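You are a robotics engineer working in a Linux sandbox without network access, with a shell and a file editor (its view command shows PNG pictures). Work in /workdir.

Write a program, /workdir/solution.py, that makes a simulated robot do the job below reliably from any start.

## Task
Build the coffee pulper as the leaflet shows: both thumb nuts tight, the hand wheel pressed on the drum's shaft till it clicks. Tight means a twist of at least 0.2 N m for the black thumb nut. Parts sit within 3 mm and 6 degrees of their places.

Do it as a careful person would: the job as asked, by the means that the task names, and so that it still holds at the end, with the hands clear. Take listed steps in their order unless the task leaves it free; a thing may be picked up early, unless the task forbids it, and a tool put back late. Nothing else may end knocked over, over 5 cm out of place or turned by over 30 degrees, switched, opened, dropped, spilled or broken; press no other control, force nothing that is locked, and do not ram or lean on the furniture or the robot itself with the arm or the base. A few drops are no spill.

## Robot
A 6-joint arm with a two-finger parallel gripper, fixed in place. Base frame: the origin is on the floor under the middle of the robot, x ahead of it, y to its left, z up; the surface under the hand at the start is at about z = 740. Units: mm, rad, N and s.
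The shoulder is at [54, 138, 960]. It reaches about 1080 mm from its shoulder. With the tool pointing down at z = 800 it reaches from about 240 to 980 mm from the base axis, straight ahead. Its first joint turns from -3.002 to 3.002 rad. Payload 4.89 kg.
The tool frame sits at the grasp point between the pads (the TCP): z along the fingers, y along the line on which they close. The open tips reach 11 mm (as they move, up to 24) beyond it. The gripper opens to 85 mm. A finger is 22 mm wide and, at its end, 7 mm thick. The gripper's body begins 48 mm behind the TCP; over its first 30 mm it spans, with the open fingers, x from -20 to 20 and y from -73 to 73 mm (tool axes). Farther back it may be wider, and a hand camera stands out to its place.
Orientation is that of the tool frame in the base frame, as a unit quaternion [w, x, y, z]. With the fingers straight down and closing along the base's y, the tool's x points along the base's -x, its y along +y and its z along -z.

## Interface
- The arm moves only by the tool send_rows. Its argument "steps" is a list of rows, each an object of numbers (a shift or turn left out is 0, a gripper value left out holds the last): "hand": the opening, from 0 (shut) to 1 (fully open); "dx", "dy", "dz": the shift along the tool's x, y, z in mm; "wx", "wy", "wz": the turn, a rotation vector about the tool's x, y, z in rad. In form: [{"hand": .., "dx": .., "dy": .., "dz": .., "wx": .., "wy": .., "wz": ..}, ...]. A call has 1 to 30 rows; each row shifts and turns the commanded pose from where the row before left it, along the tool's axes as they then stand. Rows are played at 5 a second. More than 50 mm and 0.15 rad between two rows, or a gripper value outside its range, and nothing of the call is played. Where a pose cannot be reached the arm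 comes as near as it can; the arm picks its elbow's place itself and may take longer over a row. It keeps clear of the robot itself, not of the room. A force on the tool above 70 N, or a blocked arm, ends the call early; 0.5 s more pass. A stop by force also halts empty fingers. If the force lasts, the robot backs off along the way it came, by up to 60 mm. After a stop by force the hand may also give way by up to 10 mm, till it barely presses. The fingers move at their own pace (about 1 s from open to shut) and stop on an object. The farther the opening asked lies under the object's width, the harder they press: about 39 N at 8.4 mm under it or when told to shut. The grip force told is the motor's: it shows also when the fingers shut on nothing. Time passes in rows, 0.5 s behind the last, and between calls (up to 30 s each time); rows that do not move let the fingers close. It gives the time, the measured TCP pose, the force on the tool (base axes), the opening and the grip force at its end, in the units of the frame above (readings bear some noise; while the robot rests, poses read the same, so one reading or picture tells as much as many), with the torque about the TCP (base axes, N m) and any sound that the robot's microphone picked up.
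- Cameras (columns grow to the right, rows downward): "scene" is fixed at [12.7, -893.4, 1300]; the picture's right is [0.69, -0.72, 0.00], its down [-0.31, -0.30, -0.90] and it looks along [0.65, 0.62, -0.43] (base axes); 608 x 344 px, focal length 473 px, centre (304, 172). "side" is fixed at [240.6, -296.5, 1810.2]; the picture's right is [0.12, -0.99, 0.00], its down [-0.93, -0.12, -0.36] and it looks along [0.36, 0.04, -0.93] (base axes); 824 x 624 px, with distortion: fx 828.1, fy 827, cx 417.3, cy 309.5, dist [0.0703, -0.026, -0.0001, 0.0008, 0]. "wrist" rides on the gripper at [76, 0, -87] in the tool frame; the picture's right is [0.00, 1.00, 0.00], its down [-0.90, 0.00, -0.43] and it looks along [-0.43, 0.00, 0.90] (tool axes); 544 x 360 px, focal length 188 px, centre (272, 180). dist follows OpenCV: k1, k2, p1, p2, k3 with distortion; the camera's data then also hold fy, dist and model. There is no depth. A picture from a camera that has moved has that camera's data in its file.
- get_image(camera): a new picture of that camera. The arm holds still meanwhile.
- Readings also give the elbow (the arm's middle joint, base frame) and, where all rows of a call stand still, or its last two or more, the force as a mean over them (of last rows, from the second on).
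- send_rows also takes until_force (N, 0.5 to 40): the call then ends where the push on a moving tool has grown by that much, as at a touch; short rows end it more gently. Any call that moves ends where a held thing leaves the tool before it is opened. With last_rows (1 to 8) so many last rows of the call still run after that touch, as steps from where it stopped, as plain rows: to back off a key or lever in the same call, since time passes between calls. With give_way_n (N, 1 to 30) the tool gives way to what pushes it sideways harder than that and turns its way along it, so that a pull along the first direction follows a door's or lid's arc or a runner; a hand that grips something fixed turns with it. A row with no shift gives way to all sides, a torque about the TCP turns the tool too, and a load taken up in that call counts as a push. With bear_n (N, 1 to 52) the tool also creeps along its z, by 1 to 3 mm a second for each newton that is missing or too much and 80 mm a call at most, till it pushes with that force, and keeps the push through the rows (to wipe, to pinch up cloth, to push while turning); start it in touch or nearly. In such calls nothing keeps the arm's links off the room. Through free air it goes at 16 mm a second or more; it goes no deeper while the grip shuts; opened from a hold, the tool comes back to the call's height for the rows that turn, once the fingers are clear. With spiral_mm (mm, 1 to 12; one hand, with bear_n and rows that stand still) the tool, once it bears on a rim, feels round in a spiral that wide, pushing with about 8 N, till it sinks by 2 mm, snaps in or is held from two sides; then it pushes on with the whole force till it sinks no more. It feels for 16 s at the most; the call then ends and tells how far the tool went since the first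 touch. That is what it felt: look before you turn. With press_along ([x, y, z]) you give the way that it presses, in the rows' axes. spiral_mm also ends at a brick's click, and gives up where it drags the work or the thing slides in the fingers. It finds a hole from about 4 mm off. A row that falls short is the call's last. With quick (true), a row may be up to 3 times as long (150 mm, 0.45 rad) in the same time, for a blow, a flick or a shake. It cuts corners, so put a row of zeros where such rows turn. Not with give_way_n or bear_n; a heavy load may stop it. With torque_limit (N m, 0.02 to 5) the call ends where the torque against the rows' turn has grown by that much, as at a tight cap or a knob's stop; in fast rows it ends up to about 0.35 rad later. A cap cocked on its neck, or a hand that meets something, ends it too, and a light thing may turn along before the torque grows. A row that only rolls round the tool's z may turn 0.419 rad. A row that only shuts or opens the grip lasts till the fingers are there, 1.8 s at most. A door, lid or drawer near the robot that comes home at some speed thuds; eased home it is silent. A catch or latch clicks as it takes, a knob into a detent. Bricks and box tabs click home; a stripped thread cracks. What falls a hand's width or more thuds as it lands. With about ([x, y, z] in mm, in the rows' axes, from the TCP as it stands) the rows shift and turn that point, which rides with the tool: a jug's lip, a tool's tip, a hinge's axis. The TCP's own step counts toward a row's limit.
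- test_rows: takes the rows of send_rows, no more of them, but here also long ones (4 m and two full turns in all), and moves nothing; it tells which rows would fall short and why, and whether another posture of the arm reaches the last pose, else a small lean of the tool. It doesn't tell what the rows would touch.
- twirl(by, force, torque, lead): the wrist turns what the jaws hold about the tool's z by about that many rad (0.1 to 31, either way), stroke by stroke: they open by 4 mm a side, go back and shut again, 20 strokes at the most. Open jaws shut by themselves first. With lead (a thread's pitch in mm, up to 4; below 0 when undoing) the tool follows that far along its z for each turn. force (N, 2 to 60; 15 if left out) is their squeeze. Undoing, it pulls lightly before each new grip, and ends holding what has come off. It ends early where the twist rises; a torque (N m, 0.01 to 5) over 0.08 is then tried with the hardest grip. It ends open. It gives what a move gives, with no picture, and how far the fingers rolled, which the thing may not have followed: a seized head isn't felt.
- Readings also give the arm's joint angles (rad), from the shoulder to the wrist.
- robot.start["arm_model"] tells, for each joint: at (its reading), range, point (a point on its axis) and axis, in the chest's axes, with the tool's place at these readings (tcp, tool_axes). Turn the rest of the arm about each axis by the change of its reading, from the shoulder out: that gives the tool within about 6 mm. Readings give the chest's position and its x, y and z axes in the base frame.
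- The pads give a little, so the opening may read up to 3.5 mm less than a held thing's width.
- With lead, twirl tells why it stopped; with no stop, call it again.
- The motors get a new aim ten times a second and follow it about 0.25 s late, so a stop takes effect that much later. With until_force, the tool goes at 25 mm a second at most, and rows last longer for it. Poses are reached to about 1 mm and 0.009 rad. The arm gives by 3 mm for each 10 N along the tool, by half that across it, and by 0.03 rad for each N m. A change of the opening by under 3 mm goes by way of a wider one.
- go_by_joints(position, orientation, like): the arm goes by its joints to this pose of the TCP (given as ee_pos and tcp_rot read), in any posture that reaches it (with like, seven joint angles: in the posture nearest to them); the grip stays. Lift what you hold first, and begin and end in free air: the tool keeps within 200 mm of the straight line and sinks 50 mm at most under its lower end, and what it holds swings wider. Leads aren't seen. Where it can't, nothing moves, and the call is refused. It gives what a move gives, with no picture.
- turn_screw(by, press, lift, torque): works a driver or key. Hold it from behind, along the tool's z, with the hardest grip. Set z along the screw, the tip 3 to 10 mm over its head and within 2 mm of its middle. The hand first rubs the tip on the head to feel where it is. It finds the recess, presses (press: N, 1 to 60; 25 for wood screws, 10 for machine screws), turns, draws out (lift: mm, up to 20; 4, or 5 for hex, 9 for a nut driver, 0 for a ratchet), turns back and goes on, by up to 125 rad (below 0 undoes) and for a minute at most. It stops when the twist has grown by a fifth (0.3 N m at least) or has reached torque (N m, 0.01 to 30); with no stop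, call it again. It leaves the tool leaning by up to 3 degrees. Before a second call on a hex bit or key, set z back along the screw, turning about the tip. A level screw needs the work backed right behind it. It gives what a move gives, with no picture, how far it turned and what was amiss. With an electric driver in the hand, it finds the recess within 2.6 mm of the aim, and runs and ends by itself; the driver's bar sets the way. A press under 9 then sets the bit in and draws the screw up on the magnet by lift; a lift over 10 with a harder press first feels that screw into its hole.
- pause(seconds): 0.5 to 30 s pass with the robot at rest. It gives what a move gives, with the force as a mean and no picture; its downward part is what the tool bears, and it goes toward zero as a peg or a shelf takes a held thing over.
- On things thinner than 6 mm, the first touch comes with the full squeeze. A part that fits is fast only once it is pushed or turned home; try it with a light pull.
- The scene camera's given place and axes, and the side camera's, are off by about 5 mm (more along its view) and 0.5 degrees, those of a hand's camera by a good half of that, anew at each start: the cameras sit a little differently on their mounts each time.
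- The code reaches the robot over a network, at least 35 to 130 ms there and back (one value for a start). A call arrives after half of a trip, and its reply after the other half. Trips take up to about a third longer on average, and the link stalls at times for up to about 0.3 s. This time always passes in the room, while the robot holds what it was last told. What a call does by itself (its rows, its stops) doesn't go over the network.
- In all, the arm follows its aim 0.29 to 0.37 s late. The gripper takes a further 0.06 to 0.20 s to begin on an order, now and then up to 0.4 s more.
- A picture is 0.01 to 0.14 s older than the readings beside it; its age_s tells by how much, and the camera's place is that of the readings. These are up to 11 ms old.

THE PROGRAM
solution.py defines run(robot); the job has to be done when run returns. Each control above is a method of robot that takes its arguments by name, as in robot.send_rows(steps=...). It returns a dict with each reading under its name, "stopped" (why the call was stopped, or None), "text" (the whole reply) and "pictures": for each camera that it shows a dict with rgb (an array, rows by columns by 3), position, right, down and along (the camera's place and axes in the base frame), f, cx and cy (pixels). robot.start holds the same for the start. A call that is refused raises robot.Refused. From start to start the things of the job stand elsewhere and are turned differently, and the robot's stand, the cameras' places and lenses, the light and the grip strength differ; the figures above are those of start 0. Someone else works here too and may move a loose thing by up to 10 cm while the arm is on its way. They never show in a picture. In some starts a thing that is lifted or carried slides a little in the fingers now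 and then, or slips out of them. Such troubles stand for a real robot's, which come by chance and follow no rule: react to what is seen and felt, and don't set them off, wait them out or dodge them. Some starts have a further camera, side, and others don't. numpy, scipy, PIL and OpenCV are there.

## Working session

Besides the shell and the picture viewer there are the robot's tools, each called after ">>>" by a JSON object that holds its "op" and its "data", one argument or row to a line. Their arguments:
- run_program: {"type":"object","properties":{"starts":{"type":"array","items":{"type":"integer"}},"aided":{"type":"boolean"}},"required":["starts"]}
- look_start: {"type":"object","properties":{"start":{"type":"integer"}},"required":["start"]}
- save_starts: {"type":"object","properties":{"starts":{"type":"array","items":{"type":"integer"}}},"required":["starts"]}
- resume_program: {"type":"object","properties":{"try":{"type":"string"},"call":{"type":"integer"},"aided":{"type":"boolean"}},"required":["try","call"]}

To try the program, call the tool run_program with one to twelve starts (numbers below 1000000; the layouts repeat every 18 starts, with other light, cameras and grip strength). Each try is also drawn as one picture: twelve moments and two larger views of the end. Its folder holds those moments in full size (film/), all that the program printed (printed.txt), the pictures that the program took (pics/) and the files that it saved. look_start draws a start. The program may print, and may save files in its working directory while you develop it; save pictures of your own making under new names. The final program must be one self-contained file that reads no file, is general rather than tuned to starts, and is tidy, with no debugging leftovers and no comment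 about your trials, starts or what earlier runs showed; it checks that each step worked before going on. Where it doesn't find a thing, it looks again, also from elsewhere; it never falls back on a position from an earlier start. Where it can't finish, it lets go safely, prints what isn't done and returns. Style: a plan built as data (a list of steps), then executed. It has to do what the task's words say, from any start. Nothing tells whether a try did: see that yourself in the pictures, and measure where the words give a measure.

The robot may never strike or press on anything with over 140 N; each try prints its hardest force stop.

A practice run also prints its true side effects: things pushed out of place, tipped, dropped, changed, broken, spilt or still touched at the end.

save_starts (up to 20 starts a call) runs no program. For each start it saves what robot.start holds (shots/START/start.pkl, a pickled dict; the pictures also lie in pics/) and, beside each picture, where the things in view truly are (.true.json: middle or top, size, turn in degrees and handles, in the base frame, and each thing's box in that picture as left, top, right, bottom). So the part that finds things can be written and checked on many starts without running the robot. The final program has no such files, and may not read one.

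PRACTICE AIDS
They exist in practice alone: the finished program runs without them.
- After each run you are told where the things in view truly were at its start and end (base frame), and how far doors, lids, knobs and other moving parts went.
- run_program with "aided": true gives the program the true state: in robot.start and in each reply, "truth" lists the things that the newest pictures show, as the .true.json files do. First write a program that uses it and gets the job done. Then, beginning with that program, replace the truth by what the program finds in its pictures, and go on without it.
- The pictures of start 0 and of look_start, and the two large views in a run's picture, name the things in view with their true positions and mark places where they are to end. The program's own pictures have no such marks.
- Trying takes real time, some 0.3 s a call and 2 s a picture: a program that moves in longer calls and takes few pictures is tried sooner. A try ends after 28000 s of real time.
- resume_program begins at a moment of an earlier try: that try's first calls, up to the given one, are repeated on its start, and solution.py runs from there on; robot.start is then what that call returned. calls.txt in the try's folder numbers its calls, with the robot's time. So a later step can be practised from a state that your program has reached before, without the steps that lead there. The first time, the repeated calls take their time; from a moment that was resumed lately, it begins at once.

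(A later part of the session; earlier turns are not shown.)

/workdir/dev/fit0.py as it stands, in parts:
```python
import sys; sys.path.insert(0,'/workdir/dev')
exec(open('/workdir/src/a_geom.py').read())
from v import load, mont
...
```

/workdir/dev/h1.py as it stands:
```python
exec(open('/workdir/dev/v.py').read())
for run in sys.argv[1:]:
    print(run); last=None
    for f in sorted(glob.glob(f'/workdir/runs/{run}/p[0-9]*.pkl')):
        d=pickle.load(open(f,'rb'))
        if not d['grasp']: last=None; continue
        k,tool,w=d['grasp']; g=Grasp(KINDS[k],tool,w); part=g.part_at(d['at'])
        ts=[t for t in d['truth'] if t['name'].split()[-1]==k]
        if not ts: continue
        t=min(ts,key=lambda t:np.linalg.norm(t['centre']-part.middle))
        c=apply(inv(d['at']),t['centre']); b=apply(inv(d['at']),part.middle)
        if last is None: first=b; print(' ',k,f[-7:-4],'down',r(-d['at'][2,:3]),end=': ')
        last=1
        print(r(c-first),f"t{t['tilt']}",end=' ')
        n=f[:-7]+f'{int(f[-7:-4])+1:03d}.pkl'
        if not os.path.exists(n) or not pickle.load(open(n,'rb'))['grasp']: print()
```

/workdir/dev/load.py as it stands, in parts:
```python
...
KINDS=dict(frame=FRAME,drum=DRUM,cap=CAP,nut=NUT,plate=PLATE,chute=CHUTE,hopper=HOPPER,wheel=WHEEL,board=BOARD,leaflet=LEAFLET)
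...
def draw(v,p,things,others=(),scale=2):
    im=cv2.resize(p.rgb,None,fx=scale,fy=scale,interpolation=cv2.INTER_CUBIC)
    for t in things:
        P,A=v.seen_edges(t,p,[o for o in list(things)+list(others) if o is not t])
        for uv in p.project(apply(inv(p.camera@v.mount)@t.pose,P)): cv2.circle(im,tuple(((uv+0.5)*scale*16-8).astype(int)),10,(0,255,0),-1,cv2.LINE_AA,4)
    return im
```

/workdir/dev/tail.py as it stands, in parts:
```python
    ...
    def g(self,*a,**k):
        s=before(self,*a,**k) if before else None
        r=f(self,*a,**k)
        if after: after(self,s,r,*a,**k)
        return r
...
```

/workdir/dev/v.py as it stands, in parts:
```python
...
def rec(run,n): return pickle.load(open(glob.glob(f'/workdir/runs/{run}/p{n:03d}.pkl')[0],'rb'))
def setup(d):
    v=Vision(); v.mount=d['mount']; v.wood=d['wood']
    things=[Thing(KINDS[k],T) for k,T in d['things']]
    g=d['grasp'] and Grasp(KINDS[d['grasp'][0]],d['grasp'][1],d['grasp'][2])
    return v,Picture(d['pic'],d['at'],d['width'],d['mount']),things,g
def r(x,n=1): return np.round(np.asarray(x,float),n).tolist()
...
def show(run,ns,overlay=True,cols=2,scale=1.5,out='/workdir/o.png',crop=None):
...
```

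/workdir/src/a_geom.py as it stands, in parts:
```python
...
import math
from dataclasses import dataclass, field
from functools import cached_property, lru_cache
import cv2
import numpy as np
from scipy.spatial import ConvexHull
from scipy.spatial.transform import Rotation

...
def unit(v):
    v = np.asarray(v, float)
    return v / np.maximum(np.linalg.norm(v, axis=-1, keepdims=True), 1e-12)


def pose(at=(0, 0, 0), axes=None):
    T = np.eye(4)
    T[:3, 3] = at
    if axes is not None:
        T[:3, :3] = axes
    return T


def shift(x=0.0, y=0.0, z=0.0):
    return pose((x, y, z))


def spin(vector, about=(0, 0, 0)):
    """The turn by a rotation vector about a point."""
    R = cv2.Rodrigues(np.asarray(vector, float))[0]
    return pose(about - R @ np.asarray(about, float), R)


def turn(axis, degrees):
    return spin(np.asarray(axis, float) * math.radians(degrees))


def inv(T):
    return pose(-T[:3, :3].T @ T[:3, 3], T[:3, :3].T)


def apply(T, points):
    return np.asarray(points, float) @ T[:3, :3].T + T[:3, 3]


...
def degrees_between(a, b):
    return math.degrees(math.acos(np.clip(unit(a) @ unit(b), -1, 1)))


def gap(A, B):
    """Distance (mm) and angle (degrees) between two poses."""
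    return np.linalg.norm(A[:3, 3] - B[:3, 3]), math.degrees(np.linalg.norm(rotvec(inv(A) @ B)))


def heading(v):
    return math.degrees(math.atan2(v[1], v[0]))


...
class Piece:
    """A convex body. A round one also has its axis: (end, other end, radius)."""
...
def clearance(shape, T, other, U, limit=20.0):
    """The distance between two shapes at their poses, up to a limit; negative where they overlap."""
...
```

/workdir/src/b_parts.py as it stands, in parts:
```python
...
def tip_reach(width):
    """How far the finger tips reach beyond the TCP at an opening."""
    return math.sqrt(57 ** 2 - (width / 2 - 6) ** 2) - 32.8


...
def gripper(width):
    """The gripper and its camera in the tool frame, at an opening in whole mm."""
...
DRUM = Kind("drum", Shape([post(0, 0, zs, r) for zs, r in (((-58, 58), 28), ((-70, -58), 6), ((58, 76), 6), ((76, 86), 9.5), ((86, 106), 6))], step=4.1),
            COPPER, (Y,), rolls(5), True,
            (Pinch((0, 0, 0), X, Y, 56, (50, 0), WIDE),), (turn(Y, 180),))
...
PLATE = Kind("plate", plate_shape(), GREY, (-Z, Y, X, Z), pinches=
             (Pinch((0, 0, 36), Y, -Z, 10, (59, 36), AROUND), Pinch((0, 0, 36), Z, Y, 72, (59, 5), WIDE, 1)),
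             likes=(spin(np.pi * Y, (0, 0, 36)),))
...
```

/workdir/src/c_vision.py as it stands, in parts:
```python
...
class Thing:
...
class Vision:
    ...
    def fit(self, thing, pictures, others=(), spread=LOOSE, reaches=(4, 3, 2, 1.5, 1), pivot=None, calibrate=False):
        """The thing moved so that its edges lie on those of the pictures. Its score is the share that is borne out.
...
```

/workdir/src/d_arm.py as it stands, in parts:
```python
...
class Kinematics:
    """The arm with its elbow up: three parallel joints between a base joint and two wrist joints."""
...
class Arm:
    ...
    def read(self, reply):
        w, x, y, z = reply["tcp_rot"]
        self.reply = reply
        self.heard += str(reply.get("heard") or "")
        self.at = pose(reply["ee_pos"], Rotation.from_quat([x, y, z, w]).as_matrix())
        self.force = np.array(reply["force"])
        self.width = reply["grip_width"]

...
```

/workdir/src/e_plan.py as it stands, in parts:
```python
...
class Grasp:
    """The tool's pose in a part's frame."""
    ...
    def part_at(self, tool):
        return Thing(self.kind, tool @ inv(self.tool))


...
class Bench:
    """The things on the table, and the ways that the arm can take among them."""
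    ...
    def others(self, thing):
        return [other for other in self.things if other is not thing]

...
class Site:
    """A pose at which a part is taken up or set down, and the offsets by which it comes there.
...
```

```bash
cd /workdir && OMP_NUM_THREADS=1 python dev/h1.py 014_start2 | sed 's/, /,/g' | cut -c1-200; grep -v '^    p' runs/014_start2/printed.txt | sed -e 's/; the commanded pose is now the measured one//' -e 's/None None.*//' | cut -c1-140
```

```text
014_start2
  drum 018 down [0.0,0.0,1.0]: [0.1,-0.5,-0.5] t90 [0.4,-0.0,0.1] t90 [0.2,-0.3,-0.4] t90 
  cap 026 down [0.0,-0.0,1.0]: [1.0,0.4,-0.1] t0 [0.1,-0.0,-0.1] t1 [0.9,0.1,-0.1] t5 [0.7,-0.1,-0.0] t5 [0.2,0.1,-0.0] t4 
  cap 036 down [0.0,-0.0,1.0]: [0.5,-0.2,0.2] t0 [-0.0,-0.1,0.7] t2 [0.5,-0.6,-0.1] t3 [0.9,-0.1,0.5] t3 [0.0,0.1,0.3] t2 [1.0,0.3,-0.2] t3 [0.3,-0.1,0.3] t3 
  cap 057 down [-0.0,-0.0,1.0]: [-0.9,0.4,-0.9] t7 [-1.1,0.4,-0.6] t4 [-0.7,0.2,-0.6] t3 
  cap 073 down [-0.0,-0.0,1.0]: [-1.0,0.2,-0.1] t4 [-0.3,-0.3,-0.1] t3 [-0.5,0.3,0.5] t1 
  cap 090 down [-0.0,-0.0,1.0]: [-1.1,-0.4,-0.7] t9 [-1.1,0.4,-1.8] t3 [-0.8,0.0,-0.6] t3 
  nut 098 down [-0.0,-0.0,1.0]: [-1.2,-0.0,-0.1] t1 [-0.7,0.3,0.7] t0 [-0.0,-0.3,0.5] t3 [0.1,0.2,0.4] t3 [0.2,-0.5,0.1] t0 
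  nut 108 down [-0.0,-0.0,1.0]: [-0.2,-0.2,-0.1] t1 [-0.5,0.3,0.6] t1 [-0.2,-0.2,0.3] t2 [-0.3,-0.3,-0.1] t2 [0.2,-0.3,0.4] t1 [-0.7,-0.2,0.1] t2 [0.1,0.3,0.1] t2 [0.0,0.2,0.7] t2 [0.1,0.5,0.8] t2 
[45|102|c28] stock fr[573,-448,799]0.41 le[873,-595,872]0.29 dr[779,-282,777]0.59 ho[484,-699,778]0.48 pl[847,-337,785]0.57 wh[379,-589,775]
[80|123|c32] p16 inspect drum [778.6, -282.3, 776.6] 0.52 moved 0.6 tilt 2
[80|125|c32]  choose cost 2.2 w56 g0.2 lean 3>45 z814 last=True
[100|140|c41]  p17 picked w 55.6 [0.1, 0.0, -0.2][0.0, 0.0, 0.0]
[117|155|c52]  push 0 [0.3, -0.3, 16.7] -> [-0.0, -0.2, -0.2] F [-0.0, 0.0, -1.0] True
[128|161|c58]  p22 sits True 0.47 n280 [0.3, 1.0] [-0.1, -0.0, -0.3]
the drum: in place
[132|165|c62] p24 inspect cap [485.0, -554.4, 746.0] 0.52 moved 0.2 tilt 0
[132|166|c62]  choose cost 2.7 w64 g0.8 lean 0>0 z820 last=True
[150|176|c70]  p25 picked w 63.9 [-0.4, 0.0, -0.6][0.0, 0.0, 0.0]
[166|192|c79]  push 0 [0.3, 0.3, 27.8] -> [-0.2, -0.8, 7.5] F [-2.0, 1.0, -2.0] False
[177|202|c87]  push 1 [-0.0, -0.4, 27.5] -> [-1.0, -0.4, -0.6] F [1.0, -1.0, 1.0] True
[187|207|c93]  p32 sits True 0.61 n231 [0.5, 0.5] [-0.4, 0.3, 0.0]
the right bearing cap: in place
[193|211|c97] p34 inspect cap [313.9, -713.6, 755.0] 0.61 moved 0.5 tilt 0
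[193|213|c97]  choose cost 2.5 w64 g0.8 lean 0>0 z820 last=True
[211|224|c107]  p35 picked w 63.9 [1.4, 0.0, 0.1][0.0, 0.0, 0.0]
[227|240|c116]  push 0 [0.1, -0.4, 28.2] -> [-1.0, -0.5, 3.8] F [-1.0, -0.0, -1.0] False
   ! send_rows 124 242.4 stopped in row 2: it sank and bears again, or is held from two sides 
[242|255|c125]  push 1 [0.3, 0.3, 28.4] -> [-1.5, -0.1, -1.8] F [-0.0, -1.0, 1.0] False
[251|264|c131]  push 2 [-0.0, -0.3, 27.9] -> [-0.8, -0.1, -1.7] F [0.0, 0.0, 2.0] True
[261|269|c137]  p44 sits False 0.59 n198 [0.8, 6.3] [1.1, 0.3, -0.4]
the left bearing cap: it does not sit right
[288|318|c155] stock fr[573,-448,799]0.41 dr[563,-424,814]0.52 ca[580,-379,826]0.52 le[870,-590,873]0.64 ho[485,-699,778]0.49 pl[847,-337,78
[324|332|c159] p55 inspect cap [532.1, -503.4, 825.8] 0.60 moved 0.8 tilt 7
[324|334|c159]  choose cost 3.1 w64 g1.5 lean 7>0 z820 last=True
[343|345|c169]  p56 picked w 63.9 [0.4, 0.0, -0.0][0.0, 0.0, 0.0]
[358|361|c178]  push 0 [-0.1, 0.4, 27.8] -> [0.4, -0.5, 0.2] F [-3.0, 1.0, 3.0] True
[368|367|c184]  p61 sits False 0.56 n187 [1.4, 9.7] [1.5, -0.6, -1.2]
the left bearing cap: it does not sit right
[391|412|c200] stock fr[573,-448,799]0.41 dr[563,-424,814]0.52 ca[580,-379,826]0.52 le[867,-591,873]0.59 ho[484,-699,778]0.50 pl[847,-337,78
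[427|431|c204] p71 inspect cap [532.6, -503.2, 826.2] 0.64 moved 0.3 tilt 4
[427|433|c204]  choose cost 2.8 w64 g0.8 lean 4>0 z820 last=True
[442|446|c211]  p72 picked w 64.1 [-0.1, 0.0, -0.1][0.0, 0.0, 0.0]
[458|464|c220]  push 0 [0.4, 0.2, 28.1] -> [-0.2, -0.5, -1.3] F [-0.0, -0.0, 1.0] True
[467|469|c226]  p77 sits False 0.55 n194 [1.3, 8.5] [1.5, -0.6, -1.0]
the left bearing cap: it does not sit right
[494|518|c244] stock fr[573,-448,799]0.41 dr[562,-425,814]0.52 ca[580,-379,826]0.52 le[870,-590,873]0.67 ho[485,-699,778]0.50 pl[847,-337,78
[530|538|c248] p88 inspect cap [532.4, -503.2, 825.2] 0.62 moved 1.0 tilt 9
[530|540|c248]  choose cost 3.3 w64 g1.5 lean 9>0 z820 last=True
[548|554|c257]  p89 picked w 64.5 [-0.4, 0.0, -0.3][0.0, 0.0, 0.0]
[562|569|c265]  push 0 [0.3, -0.2, 28.0] -> [-0.4, 0.1, -0.4] F [-2.0, -0.0, 3.0] True
[572|575|c271]  p94 sits True 0.63 n207 [0.5, 4.7] [0.8, 0.2, -0.2]
the left bearing cap: in place
[578|579|c275] p96 inspect nut [234.8, -607.2, 752.0] 0.54 moved 0.5 tilt 0
[578|579|c275]  choose cost 0.3 w26 g0.0 lean 0>0 z838 last=True
[597|590|c288]  p97 picked w 26.7 [0.3, 0.0, -0.0][0.0, 0.0, 0.0]
[612|605|c298]  push 0 [-0.3, 0.1, 10.6] -> [-0.2, -0.6, 5.4] F [-1.0, 0.0, 0.0] False
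   ! send_rows 305 623.5 stopped in row 2: it sank and bears again, or is held from two sides 
[624|621|c306]  push 1 [0.3, -0.2, 9.9] -> [-0.2, 0.2, 0.0] F [1.0, -1.0, 1.0] True
   ! twirl 315 704.5  None 17.802 [-0.4, -0.6, -0.1] 39.0 
   ! twirl 316 767.6  None 15.708 [-0.2, 0.2, 0.2] 39.0 
   ! twirl 317 804.0 the twist at the wrist rose to the torque asked for None 4.398 [-0.7, -0.2, -1.2] 39.6 
[811|763|c322]  p104 sits True 0.55 n153 [1.7, 2.7] [0.3, 1.3, 1.1]
the right thumb nut: in place
[819|768|c326] p106 inspect nut [443.6, -791.7, 761.8] 0.50 moved 1.4 tilt 4
[819|769|c326]  choose cost 0.6 w26 g0.0 lean 4>0 z838 last=True
[831|777|c332]  p107 picked w 25.6 [-0.1, 0.0, 1.4][0.0, 0.0, 0.0]
[843|789|c340]  push 0 [0.0, -0.1, 9.8] -> [0.6, -0.9, 5.6] F [1.0, -0.0, 0.0] False
   ! send_rows 347 854.7 stopped in row 2: it sank and bears again, or is held from two sides 
[855|801|c348]  push 1 [0.1, 0.4, 10.3] -> [-2.3, -1.1, -6.2] F [0.0, -1.0, 1.0] False
[864|809|c356]  push 2 [0.4, 0.2, 10.5] -> [0.3, -0.0, -2.6] F [0.0, 0.0, -0.0] False
[877|821|c365]  push 3 [0.5, 0.2, 10.1] -> [-0.5, 1.3, -0.7] F [1.0, 0.0, -1.0] True
   ! send_rows 366 878.8  thud None [0.0, -0.5, 0.0] 32.0 
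```

```bash
cd /workdir && export OMP_NUM_THREADS=1; grep '^    p1[01]' runs/014_start2/printed.txt | cut -c1-100; python - <<'E'
exec(open('/workdir/dev/v.py').read())
for run,ns in (('014_start2',(44,61,77,94,108,109,110,111,112,113,114,115,116)),('014_start8',(51,))):
  for n in ns:
    d=rec(run,n); F=[T for k,T in d['things'] if k=='frame'][0]
    print(n,r(F[:3,3]),r(heading(F[:3,0])),[(t['name'][-4:],t['centre'],t['yaw'],t['tilt']) for t in d['truth'] if t['name'][-3:] in (('ame','nut') if n>100 else ('cap',))])
show('014_start2',(109,110,112,114,115,116),cols=3,scale=2.5,crop=(172,60,372,260))
E
```

```text
    p100 hold 0.54>0.56 n49 [-0.0, 0.0, 0.1][-0.0, 0.4, -0.0] 
    p101 hold 0.46>0.50 n46 [0.5, 0.0, 0.5][0.0, -2.4, -0.0] 
    p101 frame 0.57 n929 [-0.1, -0.1] 0.0
    p102 hold 0.40>0.45 n48 [-0.8, 0.1, -0.1][-0.0, 2.1, -0.0] 
    p104 frame 0.57 n1028 [-0.1, 0.2] 0.2
    p108 hold 0.51>0.58 n45 [-1.6, 0.0, 0.4][-0.0, 3.5, -0.0] 
    p108 frame 0.57 n524 [-0.4, -0.1] -0.2
    p109 hold 0.42>0.54 n45 [-0.9, 0.1, 0.7][0.0, 2.4, -0.0] TAKEN
    p109 frame 0.53 n937 [0.1, -0.1] 0.2
    p110 hold 0.55>0.57 n45 [-0.2, -0.0, -0.1][-0.0, 0.3, 0.0] 
    p111 hold 0.58>0.59 n45 [-0.1, -0.0, 0.0][0.0, -0.1, 0.0] 
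    p111 frame 0.45 n943 [-0.1, 0.0] 0.1
    p112 hold 0.55>0.56 n45 [-0.1, -0.0, -0.2][-0.0, 0.6, 0.0] 
    p113 hold 0.51>0.57 n45 [-0.3, -0.1, -0.2][-0.0, 0.3, 0.0] 
    p113 frame 0.34 n958 [-1.2, 0.1] 0.6
    p114 hold 0.59>0.61 n45 [-0.1, -0.1, -0.1][-0.0, 0.2, 0.0] 
    p115 hold 0.60>0.60 n45 [-0.1, -0.0, 0.1][-0.0, 0.2, 0.0] 
    p115 frame 0.23 n1093 [0.3, -0.3] 0.7
    p116 hold 0.43>0.55 n45 [1.2, -0.0, -0.9][-0.0, -0.6, 0.0] TAKEN
44 [556.0, -441.6, 740.0] 69.0 [(' cap', [580.0, -380.0, 826.0], -111.0, 0), (' cap', [532.0, -504.0, 826.0], -111.0, 0)]
61 [556.1, -441.5, 740.0] 69.1 [(' cap', [580.0, -380.0, 826.0], -111.0, 0), (' cap', [533.0, -504.0, 826.0], -111.0, 0)]
77 [556.0, -441.7, 740.0] 69.0 [(' cap', [580.0, -380.0, 826.0], -111.0, 0), (' cap', [533.0, -504.0, 826.0], -111.0, 0)]
94 [556.0, -441.5, 740.0] 69.1 [(' cap', [580.0, -380.0, 826.0], -111.0, 0), (' cap', [532.0, -504.0, 826.0], -112.0, 0)]
108 [555.8, -441.7, 740.0] 69.2 [('rame', [573.0, -448.0, 799.0], 69.0, 0), (' nut', [559.0, -371.0, 844.0], -76.0, 0), (' nut', [697.0, -370.0, 971.0], -5.0, 1)]
109 [555.8, -442.1, 740.0] 68.9 [('rame', [573.0, -448.0, 799.0], 69.0, 0), (' nut', [559.0, -371.0, 844.0], -76.0, 0), (' nut', [509.0, -497.0, 859.0], -30.0, 1)]
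110 [556.0, -442.0, 740.0] 68.8 [('rame', [573.0, -448.0, 799.0], 69.0, 0), (' nut', [559.0, -371.0, 844.0], -76.0, 0), (' nut', [511.0, -499.0, 856.0], -30.0, 2)]
111 [556.0, -442.0, 740.0] 68.8 [('rame', [573.0, -448.0, 799.0], 69.0, 0), (' nut', [559.0, -371.0, 844.0], -76.0, 0), (' nut', [510.0, -500.0, 861.0], -30.0, 2)]
112 [555.9, -442.1, 740.0] 68.0 [('rame', [573.0, -448.0, 799.0], 69.0, 0), (' nut', [559.0, -372.0, 844.0], -76.0, 0), (' nut', [507.0, -506.0, 844.0], -30.0, 1)]
113 [555.9, -442.1, 740.0] 68.0 [('rame', [573.0, -448.0, 799.0], 69.0, 0), (' nut', [559.0, -372.0, 844.0], -76.0, 0), (' nut', [508.0, -505.0, 860.0], -30.0, 2)]
114 [555.5, -443.1, 740.0] 66.4 [('rame', [573.0, -448.0, 799.0], 69.0, 0), (' nut', [559.0, -372.0, 844.0], -76.0, 0), (' nut', [497.0, -520.0, 848.0], -29.0, 2)]
115 [555.5, -443.1, 740.0] 66.4 [('rame', [573.0, -448.0, 799.0], 69.0, 0), (' nut', [559.0, -372.0, 844.0], -76.0, 0), (' nut', [497.0, -520.0, 860.0], -29.0, 2)]
116 [555.8, -443.0, 740.0] 62.6 [('rame', [573.0, -448.0, 799.0], 69.0, 0), (' nut', [559.0, -372.0, 844.0], -76.0, 0), (' nut', [450.0, -593.0, 849.0], -29.0, 2)]
51 [436.0, 474.1, 740.0] 109.8 [(' cap', [700.0, 242.0, 752.0], -73.0, 11), (' cap', [414.0, 538.0, 826.0], 110.0, 0)]
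```

View /workdir/o.png

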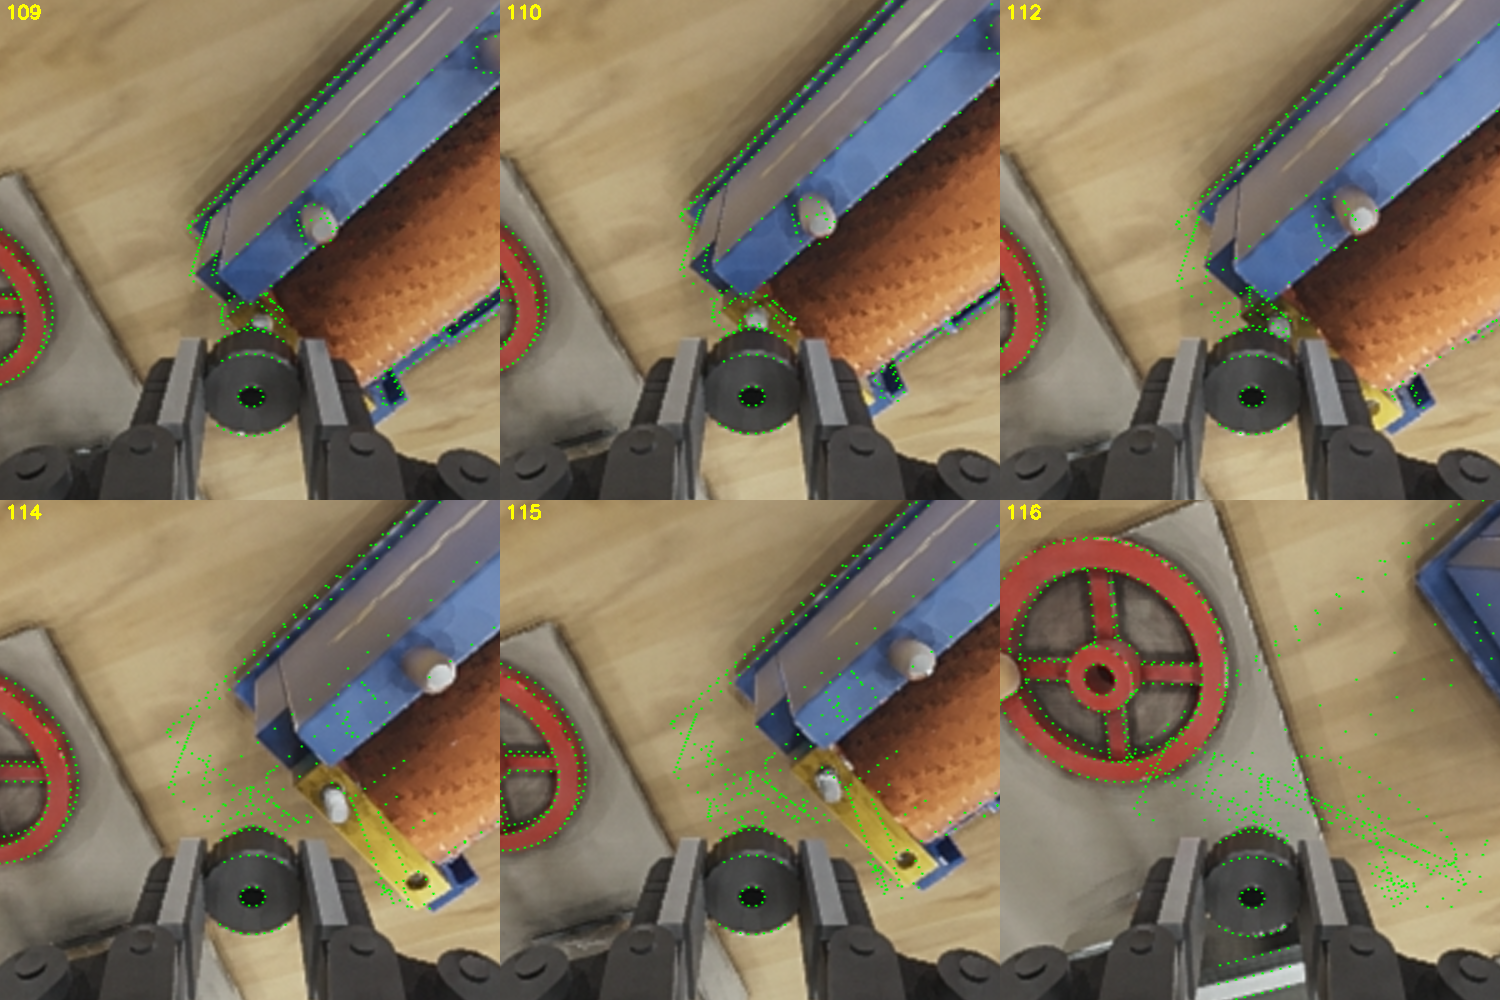

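```bash
cd /workdir && python - <<'E'
import re
p='/workdir/src/a_geom.py'; s=open(p).read()
s=s.replace('''def inv(T):
    return pose(-T[:3, :3].T @ T[:3, 3], T[:3, :3].T)


''','')
s=s.replace("import numpy as np\n","import numpy as np\nfrom numpy.linalg import inv\n").replace("from dataclasses import dataclass, field","from dataclasses import dataclass")
open(p,'w').write(s)
E
cat > dev/hb.py <<'E'
exec(open('/workdir/dev/v.py').read())
def series(runs):
    out=[]
    for run in runs:
        cur=None
        for f in sorted(glob.glob(f'/workdir/runs/{run}/p[0-9]*.pkl')):
            d=pickle.load(open(f,'rb'))
            if not d['grasp']: cur=None; continue
            k,tool,w=d['grasp']; g=Grasp(KINDS[k],tool,w); part=g.part_at(d['at'])
            ts=[t for t in d['truth'] if t['name'].split()[-1]==k]
            if not ts: continue
            t=min(ts,key=lambda t:np.linalg.norm(t['centre']-part.middle))
            if cur is None: cur=dict(g=g,pics=[],run=run); out.append(cur)
            c=apply(inv(d['at']),t['centre'])-apply(inv(cur['g'].tool),g.kind.shape.middle)
            cur['pics'].append((d,c,t['tilt'],f[-7:-4]))
    return out
E
cat > dev/t2.py <<'E'
exec(open('/workdir/dev/hb.py').read())
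ims=[]
for s in series(['014_start0','014_start2','014_start3','014_start8']):
    if s['g'].kind in (PLATE,DRUM) or len(ims) in (1,2):
        for d,c,t,n in s['pics'][1:2]:
            v,p,th,_=setup(d); g=s['g']; part=Thing(g.kind,d['at']@pose(c)@inv(g.tool))
            im=draw(v,p,[part],scale=2)[:600,344:744].copy(); cv2.putText(im,s['run'][-2:]+' '+n,(5,18),0,0.6,(255,255,0),2); ims.append(im)
ims=ims[:10]
cv2.imwrite('o.png',np.vstack([np.hstack(ims[i:i+5]) for i in (0,5)])[...,::-1])
E
OMP_NUM_THREADS=1 python dev/t2.py
```

```text
(no output)
```

View /workdir/o.png

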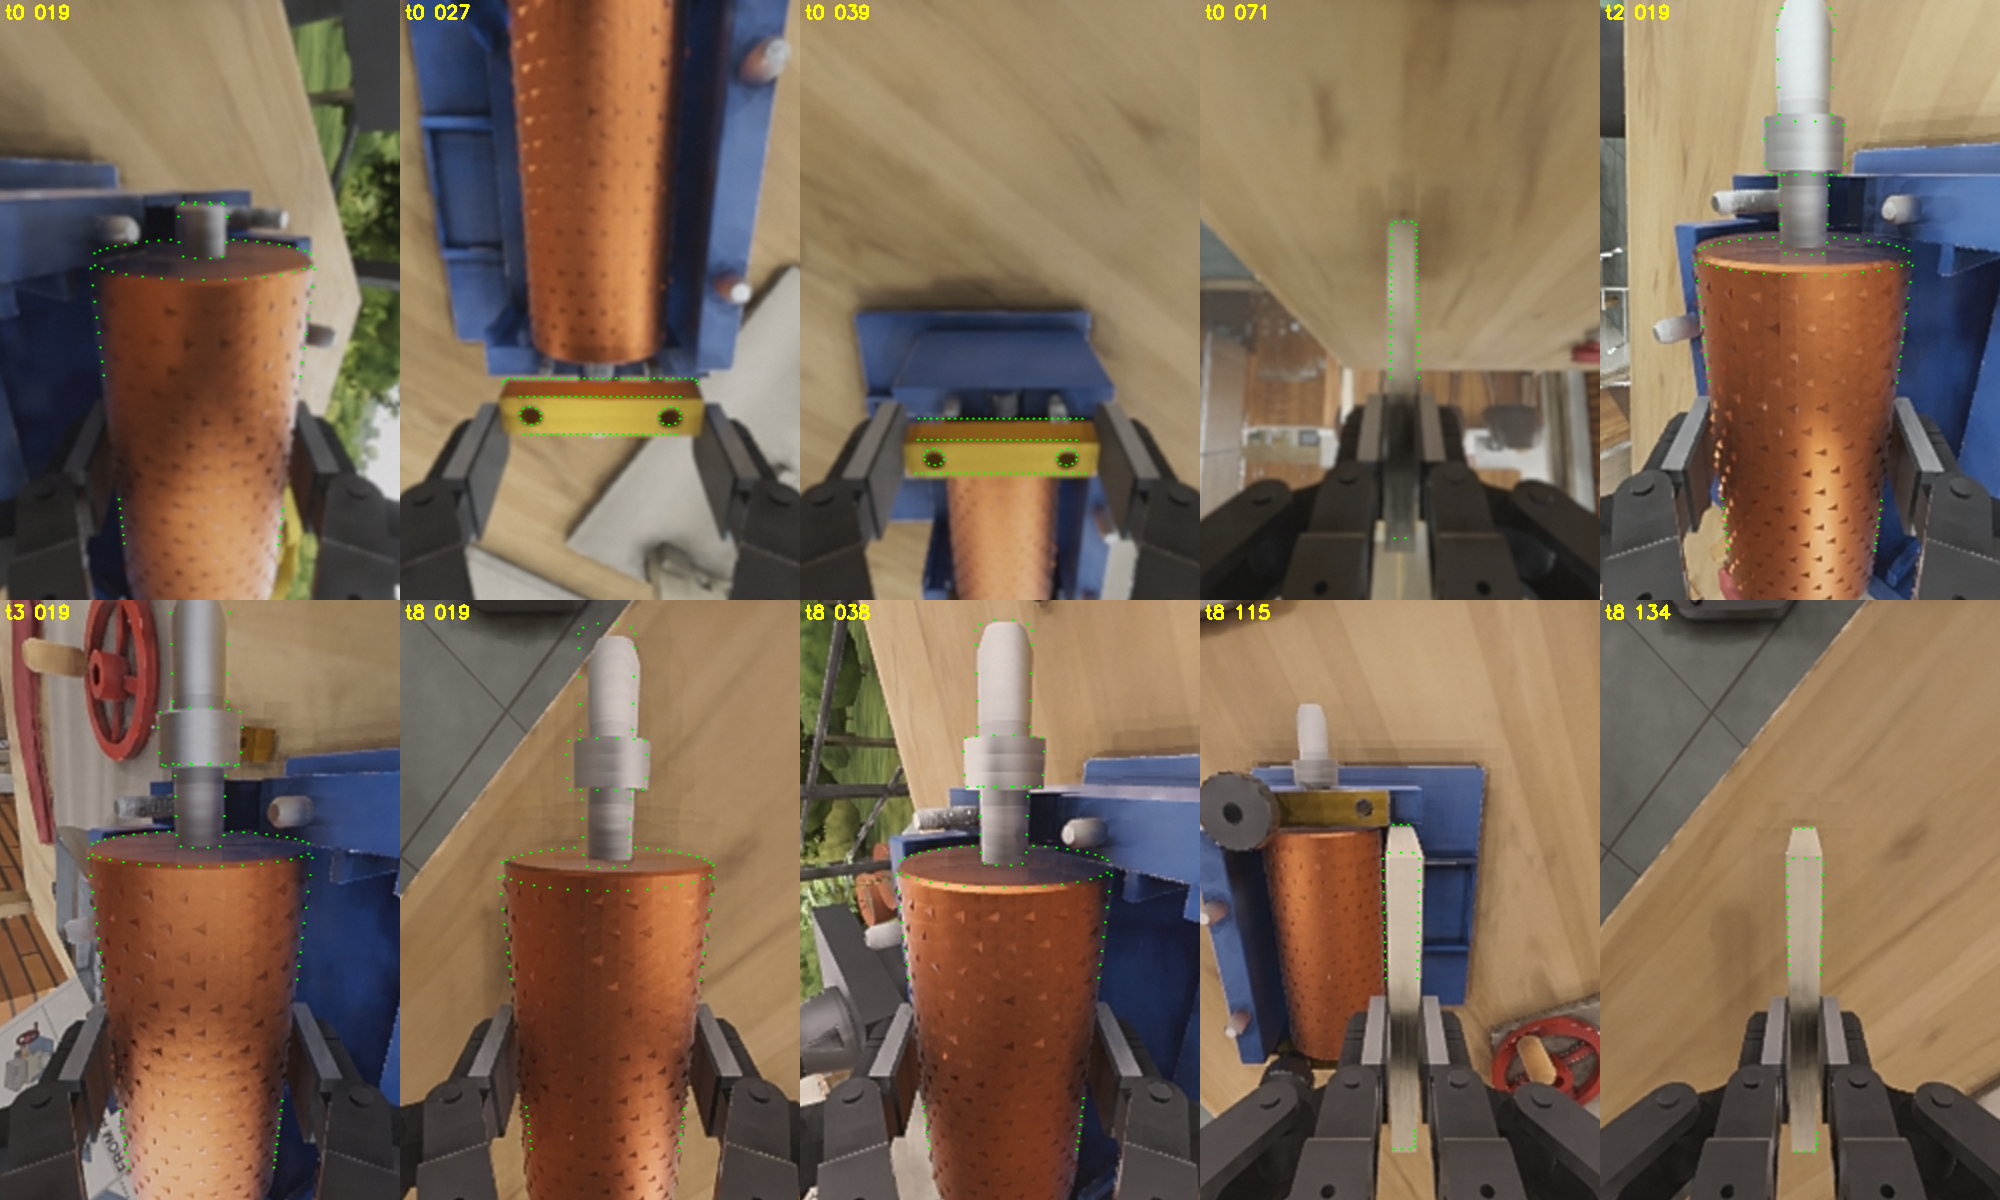

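```bash
cd /workdir && cat > dev/t3.py <<'E'
exec(open('/workdir/dev/hb.py').read())
mode=sys.argv[1]
if 'd' in mode:
    _e=Piece.edges
    def edges(self,step):
        if self.axis: return _e(self,step)
        on = np.abs(self.corners @ self.planes[:, :3].T + self.planes[:, 3]) < 0.01
        lines = []
        for i, j in itertools.combinations(range(len(on)), 2):
            if (on[i] & on[j]).sum() >= 2:
                a, b = self.corners[[i, j]]; L=np.linalg.norm(b - a)
                count = int(min(L/1.3, math.sqrt(40*L)/step))
                if count:
                    share = (np.arange(count)[:, None] + 0.5) / count
                    lines.append((a + share * (b - a), np.tile(unit(b - a), (count, 1))))
        return lines
    Piece.edges=edges
def est(v,p,g,at):
    part=g.part_at(at); pads=at@shift(z=tip_reach(g.width)-6)
    ray=apply(inv(pads),part.middle)-apply(inv(pads),p.camera[:3,3])
    piv=pads@spin(math.atan2(ray[0],ray[2])*Y)
    base=v.fit(part,[p],(),(0.5,0.4,0.3,0.3,0.7,0.3),(1.5,1,1),pivot=pads)
    starts=[shift(x=x)@turn(Y,a) for x,a in ((0,0),(3,0),(-3,0),(6,0),(-6,0),(0,8),(0,-8),(4,8),(4,-8),(-4,8),(-4,-8))]
    fits=[v.fit(Thing(part.kind,piv@S@inv(piv)@part.pose),[p],(),(2,0.4,ALONG,0.3,ROT,0.3),(3,2,1.5,1,1),pivot=piv) for S in starts]
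    def merit(t):
        o,a=gap(inv(pads)@t.pose@inv(part.pose)@pads,np.eye(4)); return t.score-0.004*o-0.004*a
    best=max(fits,key=merit)
    return base,best,merit(best)
ALONG,ROT=float(sys.argv[2]),float(sys.argv[3])
rng=np.random.default_rng(0); res={}
for s in series(sorted(os.path.basename(x) for x in glob.glob('/workdir/runs/01[4-9]_*'))):
    g0=s['g']; cs=np.array([c for _,c,_,_ in s['pics'][:3]]); c=cs.mean(0)*(1,0,1)
    for d,ci,t,n in s['pics'][:3]:
        if np.abs(ci-c).max()>1.2 or (2<t<88) or t>92: continue
        v,p,th,_=setup(d); true=Grasp(g0.kind,g0.tool@pose(-c),g0.width); pads=shift(z=tip_reach(g0.width)-6)
        for case in ('none','none','shift','shift','rot','both'):
            m=rng.uniform(2,6) if case in('shift','both') else 0; a=rng.uniform(0,6.28); w=rng.choice((-1,1))*rng.uniform(4,12) if case in('rot','both') else 0
            S=pads@shift(m*np.cos(a)+rng.normal()*.5,0,m*np.sin(a)+rng.normal()*.4)@turn(Y,w+rng.normal()*.7)@inv(pads)
            g=Grasp(g0.kind,true.tool@S,g0.width)
            base,best,mer=est(v,p,g,d['at'])
            def err(T): e=apply(inv(d['at']),apply(T,g.kind.shape.middle))-apply(inv(d['at']),true.part_at(d['at']).middle); return [e[0],e[2],gap(T,true.part_at(d['at']).pose)[1]]
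            res.setdefault((g.kind.name,case),[]).append([mer-base.score,*err(g.part_at(d['at']).pose),*err(base.pose),*err(best.pose)])
for k,a in res.items():
    a=np.array(a); q=lambda x:r(np.percentile(np.abs(x),85,axis=0))
    tk=a[:,0]>0.06; fin=np.where(tk[:,None],a[:,7:],a[:,4:7])
    print(f'{k[0]:6}{k[1]:6}',len(a),'gain',r(np.percentile(a[:,0],(10,50,90,100)),2),'prior',q(a[:,1:4]),'base',q(a[:,4:7]),'best',q(a[:,7:]),'final',q(fin))
E
export OMP_NUM_THREADS=1; (python dev/t3.py n 0.4 3 > o1.txt &  python dev/t3.py d 0.4 3 > o2.txt; wait); cat o1.txt o2.txt | sed 's/, /,/g'
```

```text
drum  none   28 gain [0.01,0.03,0.14,0.18] prior [0.6,0.6,0.7] base [0.6,0.7,0.9] best [1.0,1.1,1.1] final [0.9,0.9,0.9]
drum  shift  28 gain [0.05,0.13,0.23,0.3] prior [4.0,4.4,1.3] base [4.1,4.2,1.4] best [1.5,3.7,1.5] final [2.5,3.4,1.5]
drum  rot    14 gain [0.17,0.23,0.29,0.31] prior [0.9,3.4,10.6] base [0.8,3.4,10.6] best [0.8,1.1,1.7] final [0.8,1.1,1.7]
drum  both   14 gain [0.06,0.11,0.25,0.28] prior [3.6,6.1,11.1] base [3.6,6.1,10.8] best [1.7,3.9,2.9] final [1.7,6.1,10.0]
cap   none   40 gain [0.0,0.04,0.1,0.18] prior [0.7,0.4,0.9] base [0.7,0.4,0.9] best [0.7,0.7,3.0] final [0.7,0.5,2.1]
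cap   shift  40 gain [0.06,0.48,0.63,0.72] prior [4.3,4.8,1.1] base [4.3,4.7,1.1] best [2.3,3.6,3.5] final [2.3,3.6,3.5]
cap   rot    20 gain [0.03,0.2,0.35,0.36] prior [0.9,1.6,10.0] base [1.0,1.5,9.7] best [0.8,0.8,3.0] final [0.8,0.9,3.4]
cap   both   20 gain [0.21,0.36,0.59,0.63] prior [4.3,4.4,10.5] base [3.9,4.4,10.5] best [3.1,3.4,5.3] final [3.1,3.4,5.3]
nut   none   32 gain [0.01,0.06,0.16,0.38] prior [0.8,0.5,1.1] base [0.6,0.5,1.1] best [0.5,0.6,3.6] final [0.5,0.6,3.6]
nut   shift  32 gain [0.02,0.32,0.44,0.51] prior [4.4,4.1,0.9] base [4.5,4.0,0.9] best [2.5,3.2,5.9] final [2.5,3.2,5.9]
nut   rot    16 gain [0.09,0.13,0.19,0.27] prior [1.0,0.5,9.9] base [0.9,0.5,9.8] best [0.5,0.5,3.0] final [0.5,0.5,3.8]
nut   both   16 gain [0.07,0.23,0.4,0.52] prior [3.1,3.0,9.8] base [3.1,2.9,9.6] best [2.1,2.7,4.5] final [2.1,2.7,4.4]
plate none   12 gain [0.01,0.04,0.1,0.13] prior [1.0,0.6,0.9] base [0.9,0.6,1.2] best [1.5,1.0,3.9] final [1.4,1.1,2.5]
plate shift  12 gain [0.01,0.07,0.1,0.11] prior [3.7,4.8,1.2] base [3.7,4.8,1.1] best [2.4,4.6,2.1] final [2.1,4.5,1.8]
plate rot    6 gain [0.03,0.08,0.2,0.22] prior [6.1,0.7,10.6] base [5.9,0.6,10.4] best [2.1,1.7,4.0] final [3.6,1.7,7.5]
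plate both   6 gain [0.04,0.14,0.17,0.18] prior [8.2,3.7,10.1] base [8.1,3.7,10.0] best [1.8,4.2,2.9] final [1.8,4.2,3.0]
drum  none   28 gain [0.01,0.03,0.14,0.18] prior [0.6,0.6,0.7] base [0.6,0.7,0.9] best [1.0,1.1,1.1] final [0.9,0.9,0.9]
drum  shift  28 gain [0.05,0.13,0.23,0.3] prior [4.0,4.4,1.3] base [4.1,4.2,1.4] best [1.5,3.7,1.5] final [2.5,3.4,1.5]
drum  rot    14 gain [0.17,0.23,0.29,0.31] prior [0.9,3.4,10.6] base [0.8,3.4,10.6] best [0.8,1.1,1.7] final [0.8,1.1,1.7]
drum  both   14 gain [0.06,0.11,0.25,0.28] prior [3.6,6.1,11.1] base [3.6,6.1,10.8] best [1.7,3.9,2.9] final [1.7,6.1,10.0]
cap   none   40 gain [0.0,0.04,0.1,0.2] prior [0.7,0.4,0.9] base [0.6,0.4,0.8] best [0.7,0.6,2.9] final [0.6,0.5,1.4]
cap   shift  40 gain [0.07,0.45,0.6,0.68] prior [4.3,4.8,1.1] base [4.3,4.7,1.1] best [2.3,3.7,3.3] final [2.3,3.6,3.3]
cap   rot    20 gain [0.03,0.21,0.33,0.35] prior [0.9,1.6,10.0] base [1.0,1.5,9.8] best [0.8,0.8,3.3] final [0.8,0.8,3.4]
cap   both   20 gain [0.21,0.34,0.56,0.62] prior [4.3,4.4,10.5] base [4.1,4.4,10.4] best [3.1,3.5,5.5] final [3.1,3.5,5.5]
nut   none   32 gain [0.01,0.06,0.16,0.38] prior [0.8,0.5,1.1] base [0.6,0.5,1.1] best [0.5,0.6,3.6] final [0.5,0.6,3.6]
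nut   shift  32 gain [0.02,0.32,0.44,0.51] prior [4.4,4.1,0.9] base [4.5,4.0,0.9] best [2.5,3.2,5.9] final [2.5,3.2,5.9]
nut   rot    16 gain [0.09,0.13,0.19,0.27] prior [1.0,0.5,9.9] base [0.9,0.5,9.8] best [0.5,0.5,3.0] final [0.5,0.5,3.8]
nut   both   16 gain [0.07,0.23,0.4,0.52] prior [3.1,3.0,9.8] base [3.1,2.9,9.6] best [2.1,2.7,4.5] final [2.1,2.7,4.4]
plate none   12 gain [0.02,0.07,0.15,0.18] prior [1.0,0.6,0.9] base [0.9,0.6,1.3] best [1.5,1.5,5.5] final [1.5,1.5,5.5]
plate shift  12 gain [0.01,0.11,0.17,0.18] prior [3.7,4.8,1.2] base [3.7,4.8,1.1] best [1.1,3.7,2.5] final [1.2,3.7,2.6]
plate rot    6 gain [0.05,0.11,0.19,0.21] prior [6.1,0.7,10.6] base [6.0,0.7,10.5] best [3.8,2.5,5.5] final [5.8,1.7,8.3]
plate both   6 gain [0.02,0.14,0.19,0.21] prior [8.2,3.7,10.1] base [8.3,3.7,10.1] best [3.8,2.8,9.6] final [4.8,4.3,10.0]
```

```bash
cd /workdir && export OMP_NUM_THREADS=1; python dev/v.py 014_start3 94,95; cat > dev/t4.py <<'E'
exec(open('/workdir/dev/v.py').read())
st=pickle.load(open('/workdir/shots/3/start.pkl','rb')); kin=Kinematics(st)
d=rec('014_start3',105); v,p,things,g=setup(d); b=Bench(kin); b.things=things
part=[t for t in things if t.kind is PLATE][0]; print(r(part.pose,2)); print([(t['name'],t['centre'],t['yaw'],t['tilt']) for t in d['truth'] if 'plate' in t['name']])
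s=Site(b,part,part.pose)
for i in np.flatnonzero(np.isfinite(s.costs[0])):
    g=s.grasps[i]
    if g.width>20 and g.tool[0,0]>0:
        T=part.pose@g.tool
        print(i,g.fits,r(degrees_between(T[:3,2],-Z)),[(t.kind.name,r(clearance(gripper(82),T,t.kind.shape,t.pose))) for t in b.others(part) if clearance(gripper(82),T,t.kind.shape,t.pose)<5],r(apply(T,gripper(82).corners)[:,2].min()),r(apply(T,gripper(72).corners)[:,2].min()))
E
python dev/t4.py | head -40
```

```text
[[-0.8, -0.1, 0.59, 287.93], [-0.58, -0.09, -0.81, 763.16], [0.13, -0.99, 0.01, 753.21], [0.0, 0.0, 0.0, 1.0]]
[('breast plate', [308.0, 735.0, 754.0], -144.0, 89)]
269 True 37.5 [('frame', -4.0), ('board', -4.4)] 736.2 733.5
271 True 22.5 [('frame', 1.1), ('cap', 4.1), ('board', 2.3)] 751.3 748.1
273 True 22.5 [('frame', 0.1), ('cap', 4.0), ('board', -0.5)] 748.5 745.4
275 True 22.5 [('frame', -1.0), ('cap', 4.0), ('board', -3.3)] 745.7 742.6
277 True 22.5 [('frame', -2.3), ('cap', 3.9), ('board', -4.5)] 742.0 738.9
279 True 22.5 [('frame', -3.9), ('cap', 3.7), ('board', -4.3)] 736.5 733.4
281 True 7.5 [('frame', -6.7), ('drum', 4.8), ('cap', -7.0)] 754.1 750.7
283 True 7.5 [('frame', -7.0), ('drum', 4.4), ('cap', -7.0), ('board', 2.1)] 751.1 747.7
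285 True 7.5 [('frame', -6.8), ('drum', 4.4), ('cap', -7.0), ('board', -0.9)] 748.1 744.7
287 True 7.5 [('frame', -7.0), ('drum', 4.0), ('cap', -7.0), ('board', -4.5)] 744.1 740.8
289 True 7.5 [('frame', -6.9), ('drum', 2.9), ('cap', -7.0), ('board', -4.4)] 738.2 734.8
291 True 7.6 [('frame', -9.8), ('drum', -5.6), ('cap', -11.9)] 754.2 750.8
293 True 7.6 [('frame', -9.9), ('drum', -5.6), ('cap', -12.9), ('board', 2.2)] 751.2 747.9
295 True 7.6 [('frame', -9.9), ('drum', -5.6), ('cap', -13.9), ('board', -0.7)] 748.3 744.9
297 True 7.6 [('frame', -11.4), ('drum', -5.6), ('cap', -15.9), ('board', -4.4)] 744.3 740.9
299 True 7.6 [('frame', -13.4), ('drum', -5.6), ('cap', -16.1), ('board', -4.2)] 738.4 735.0
301 True 22.6 [('frame', -10.3), ('drum', -7.5), ('cap', -9.4), ('board', 2.8)] 751.8 748.7
303 True 22.6 [('frame', -10.9), ('drum', -7.6), ('cap', -9.8), ('board', 0.0)] 749.0 745.9
305 True 22.6 [('frame', -11.9), ('drum', -7.6), ('cap', -10.9), ('board', -2.7)] 746.3 743.1
307 True 22.6 [('frame', -12.8), ('drum', -7.7), ('cap', -10.9), ('board', -4.0)] 742.6 739.4
309 True 22.6 [('frame', -13.4), ('drum', -7.9), ('cap', -10.9), ('board', -4.5)] 737.0 733.9
311 True 37.6 [('frame', -8.1), ('drum', -4.7), ('board', 0.9)] 749.9 747.2
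313 True 37.6 [('frame', -7.7), ('drum', -5.3), ('board', -1.4)] 747.5 744.9
315 True 37.6 [('frame', -8.1), ('drum', -4.8), ('board', -3.8)] 745.2 742.5
317 True 37.6 [('frame', -7.6), ('drum', -4.8), ('board', -4.2)] 742.0 739.3
319 True 37.6 [('frame', -8.5), ('drum', -5.0), ('board', -4.1)] 737.2 734.6
321 True 52.6 [('frame', -7.0), ('drum', 3.0), ('board', -3.0)] 737.3 737.3
323 True 52.6 [('frame', -6.7), ('drum', 2.6), ('board', -2.9)] 735.5 735.5
325 True 52.6 [('frame', -6.1), ('drum', 2.2), ('board', -3.8)] 733.7 733.7
327 True 52.6 [('frame', -8.0), ('drum', 1.8), ('board', -4.5)] 731.2 731.2
329 False 52.6 [('frame', -8.8), ('drum', 1.7), ('board', -4.0)] 727.6 727.6
```

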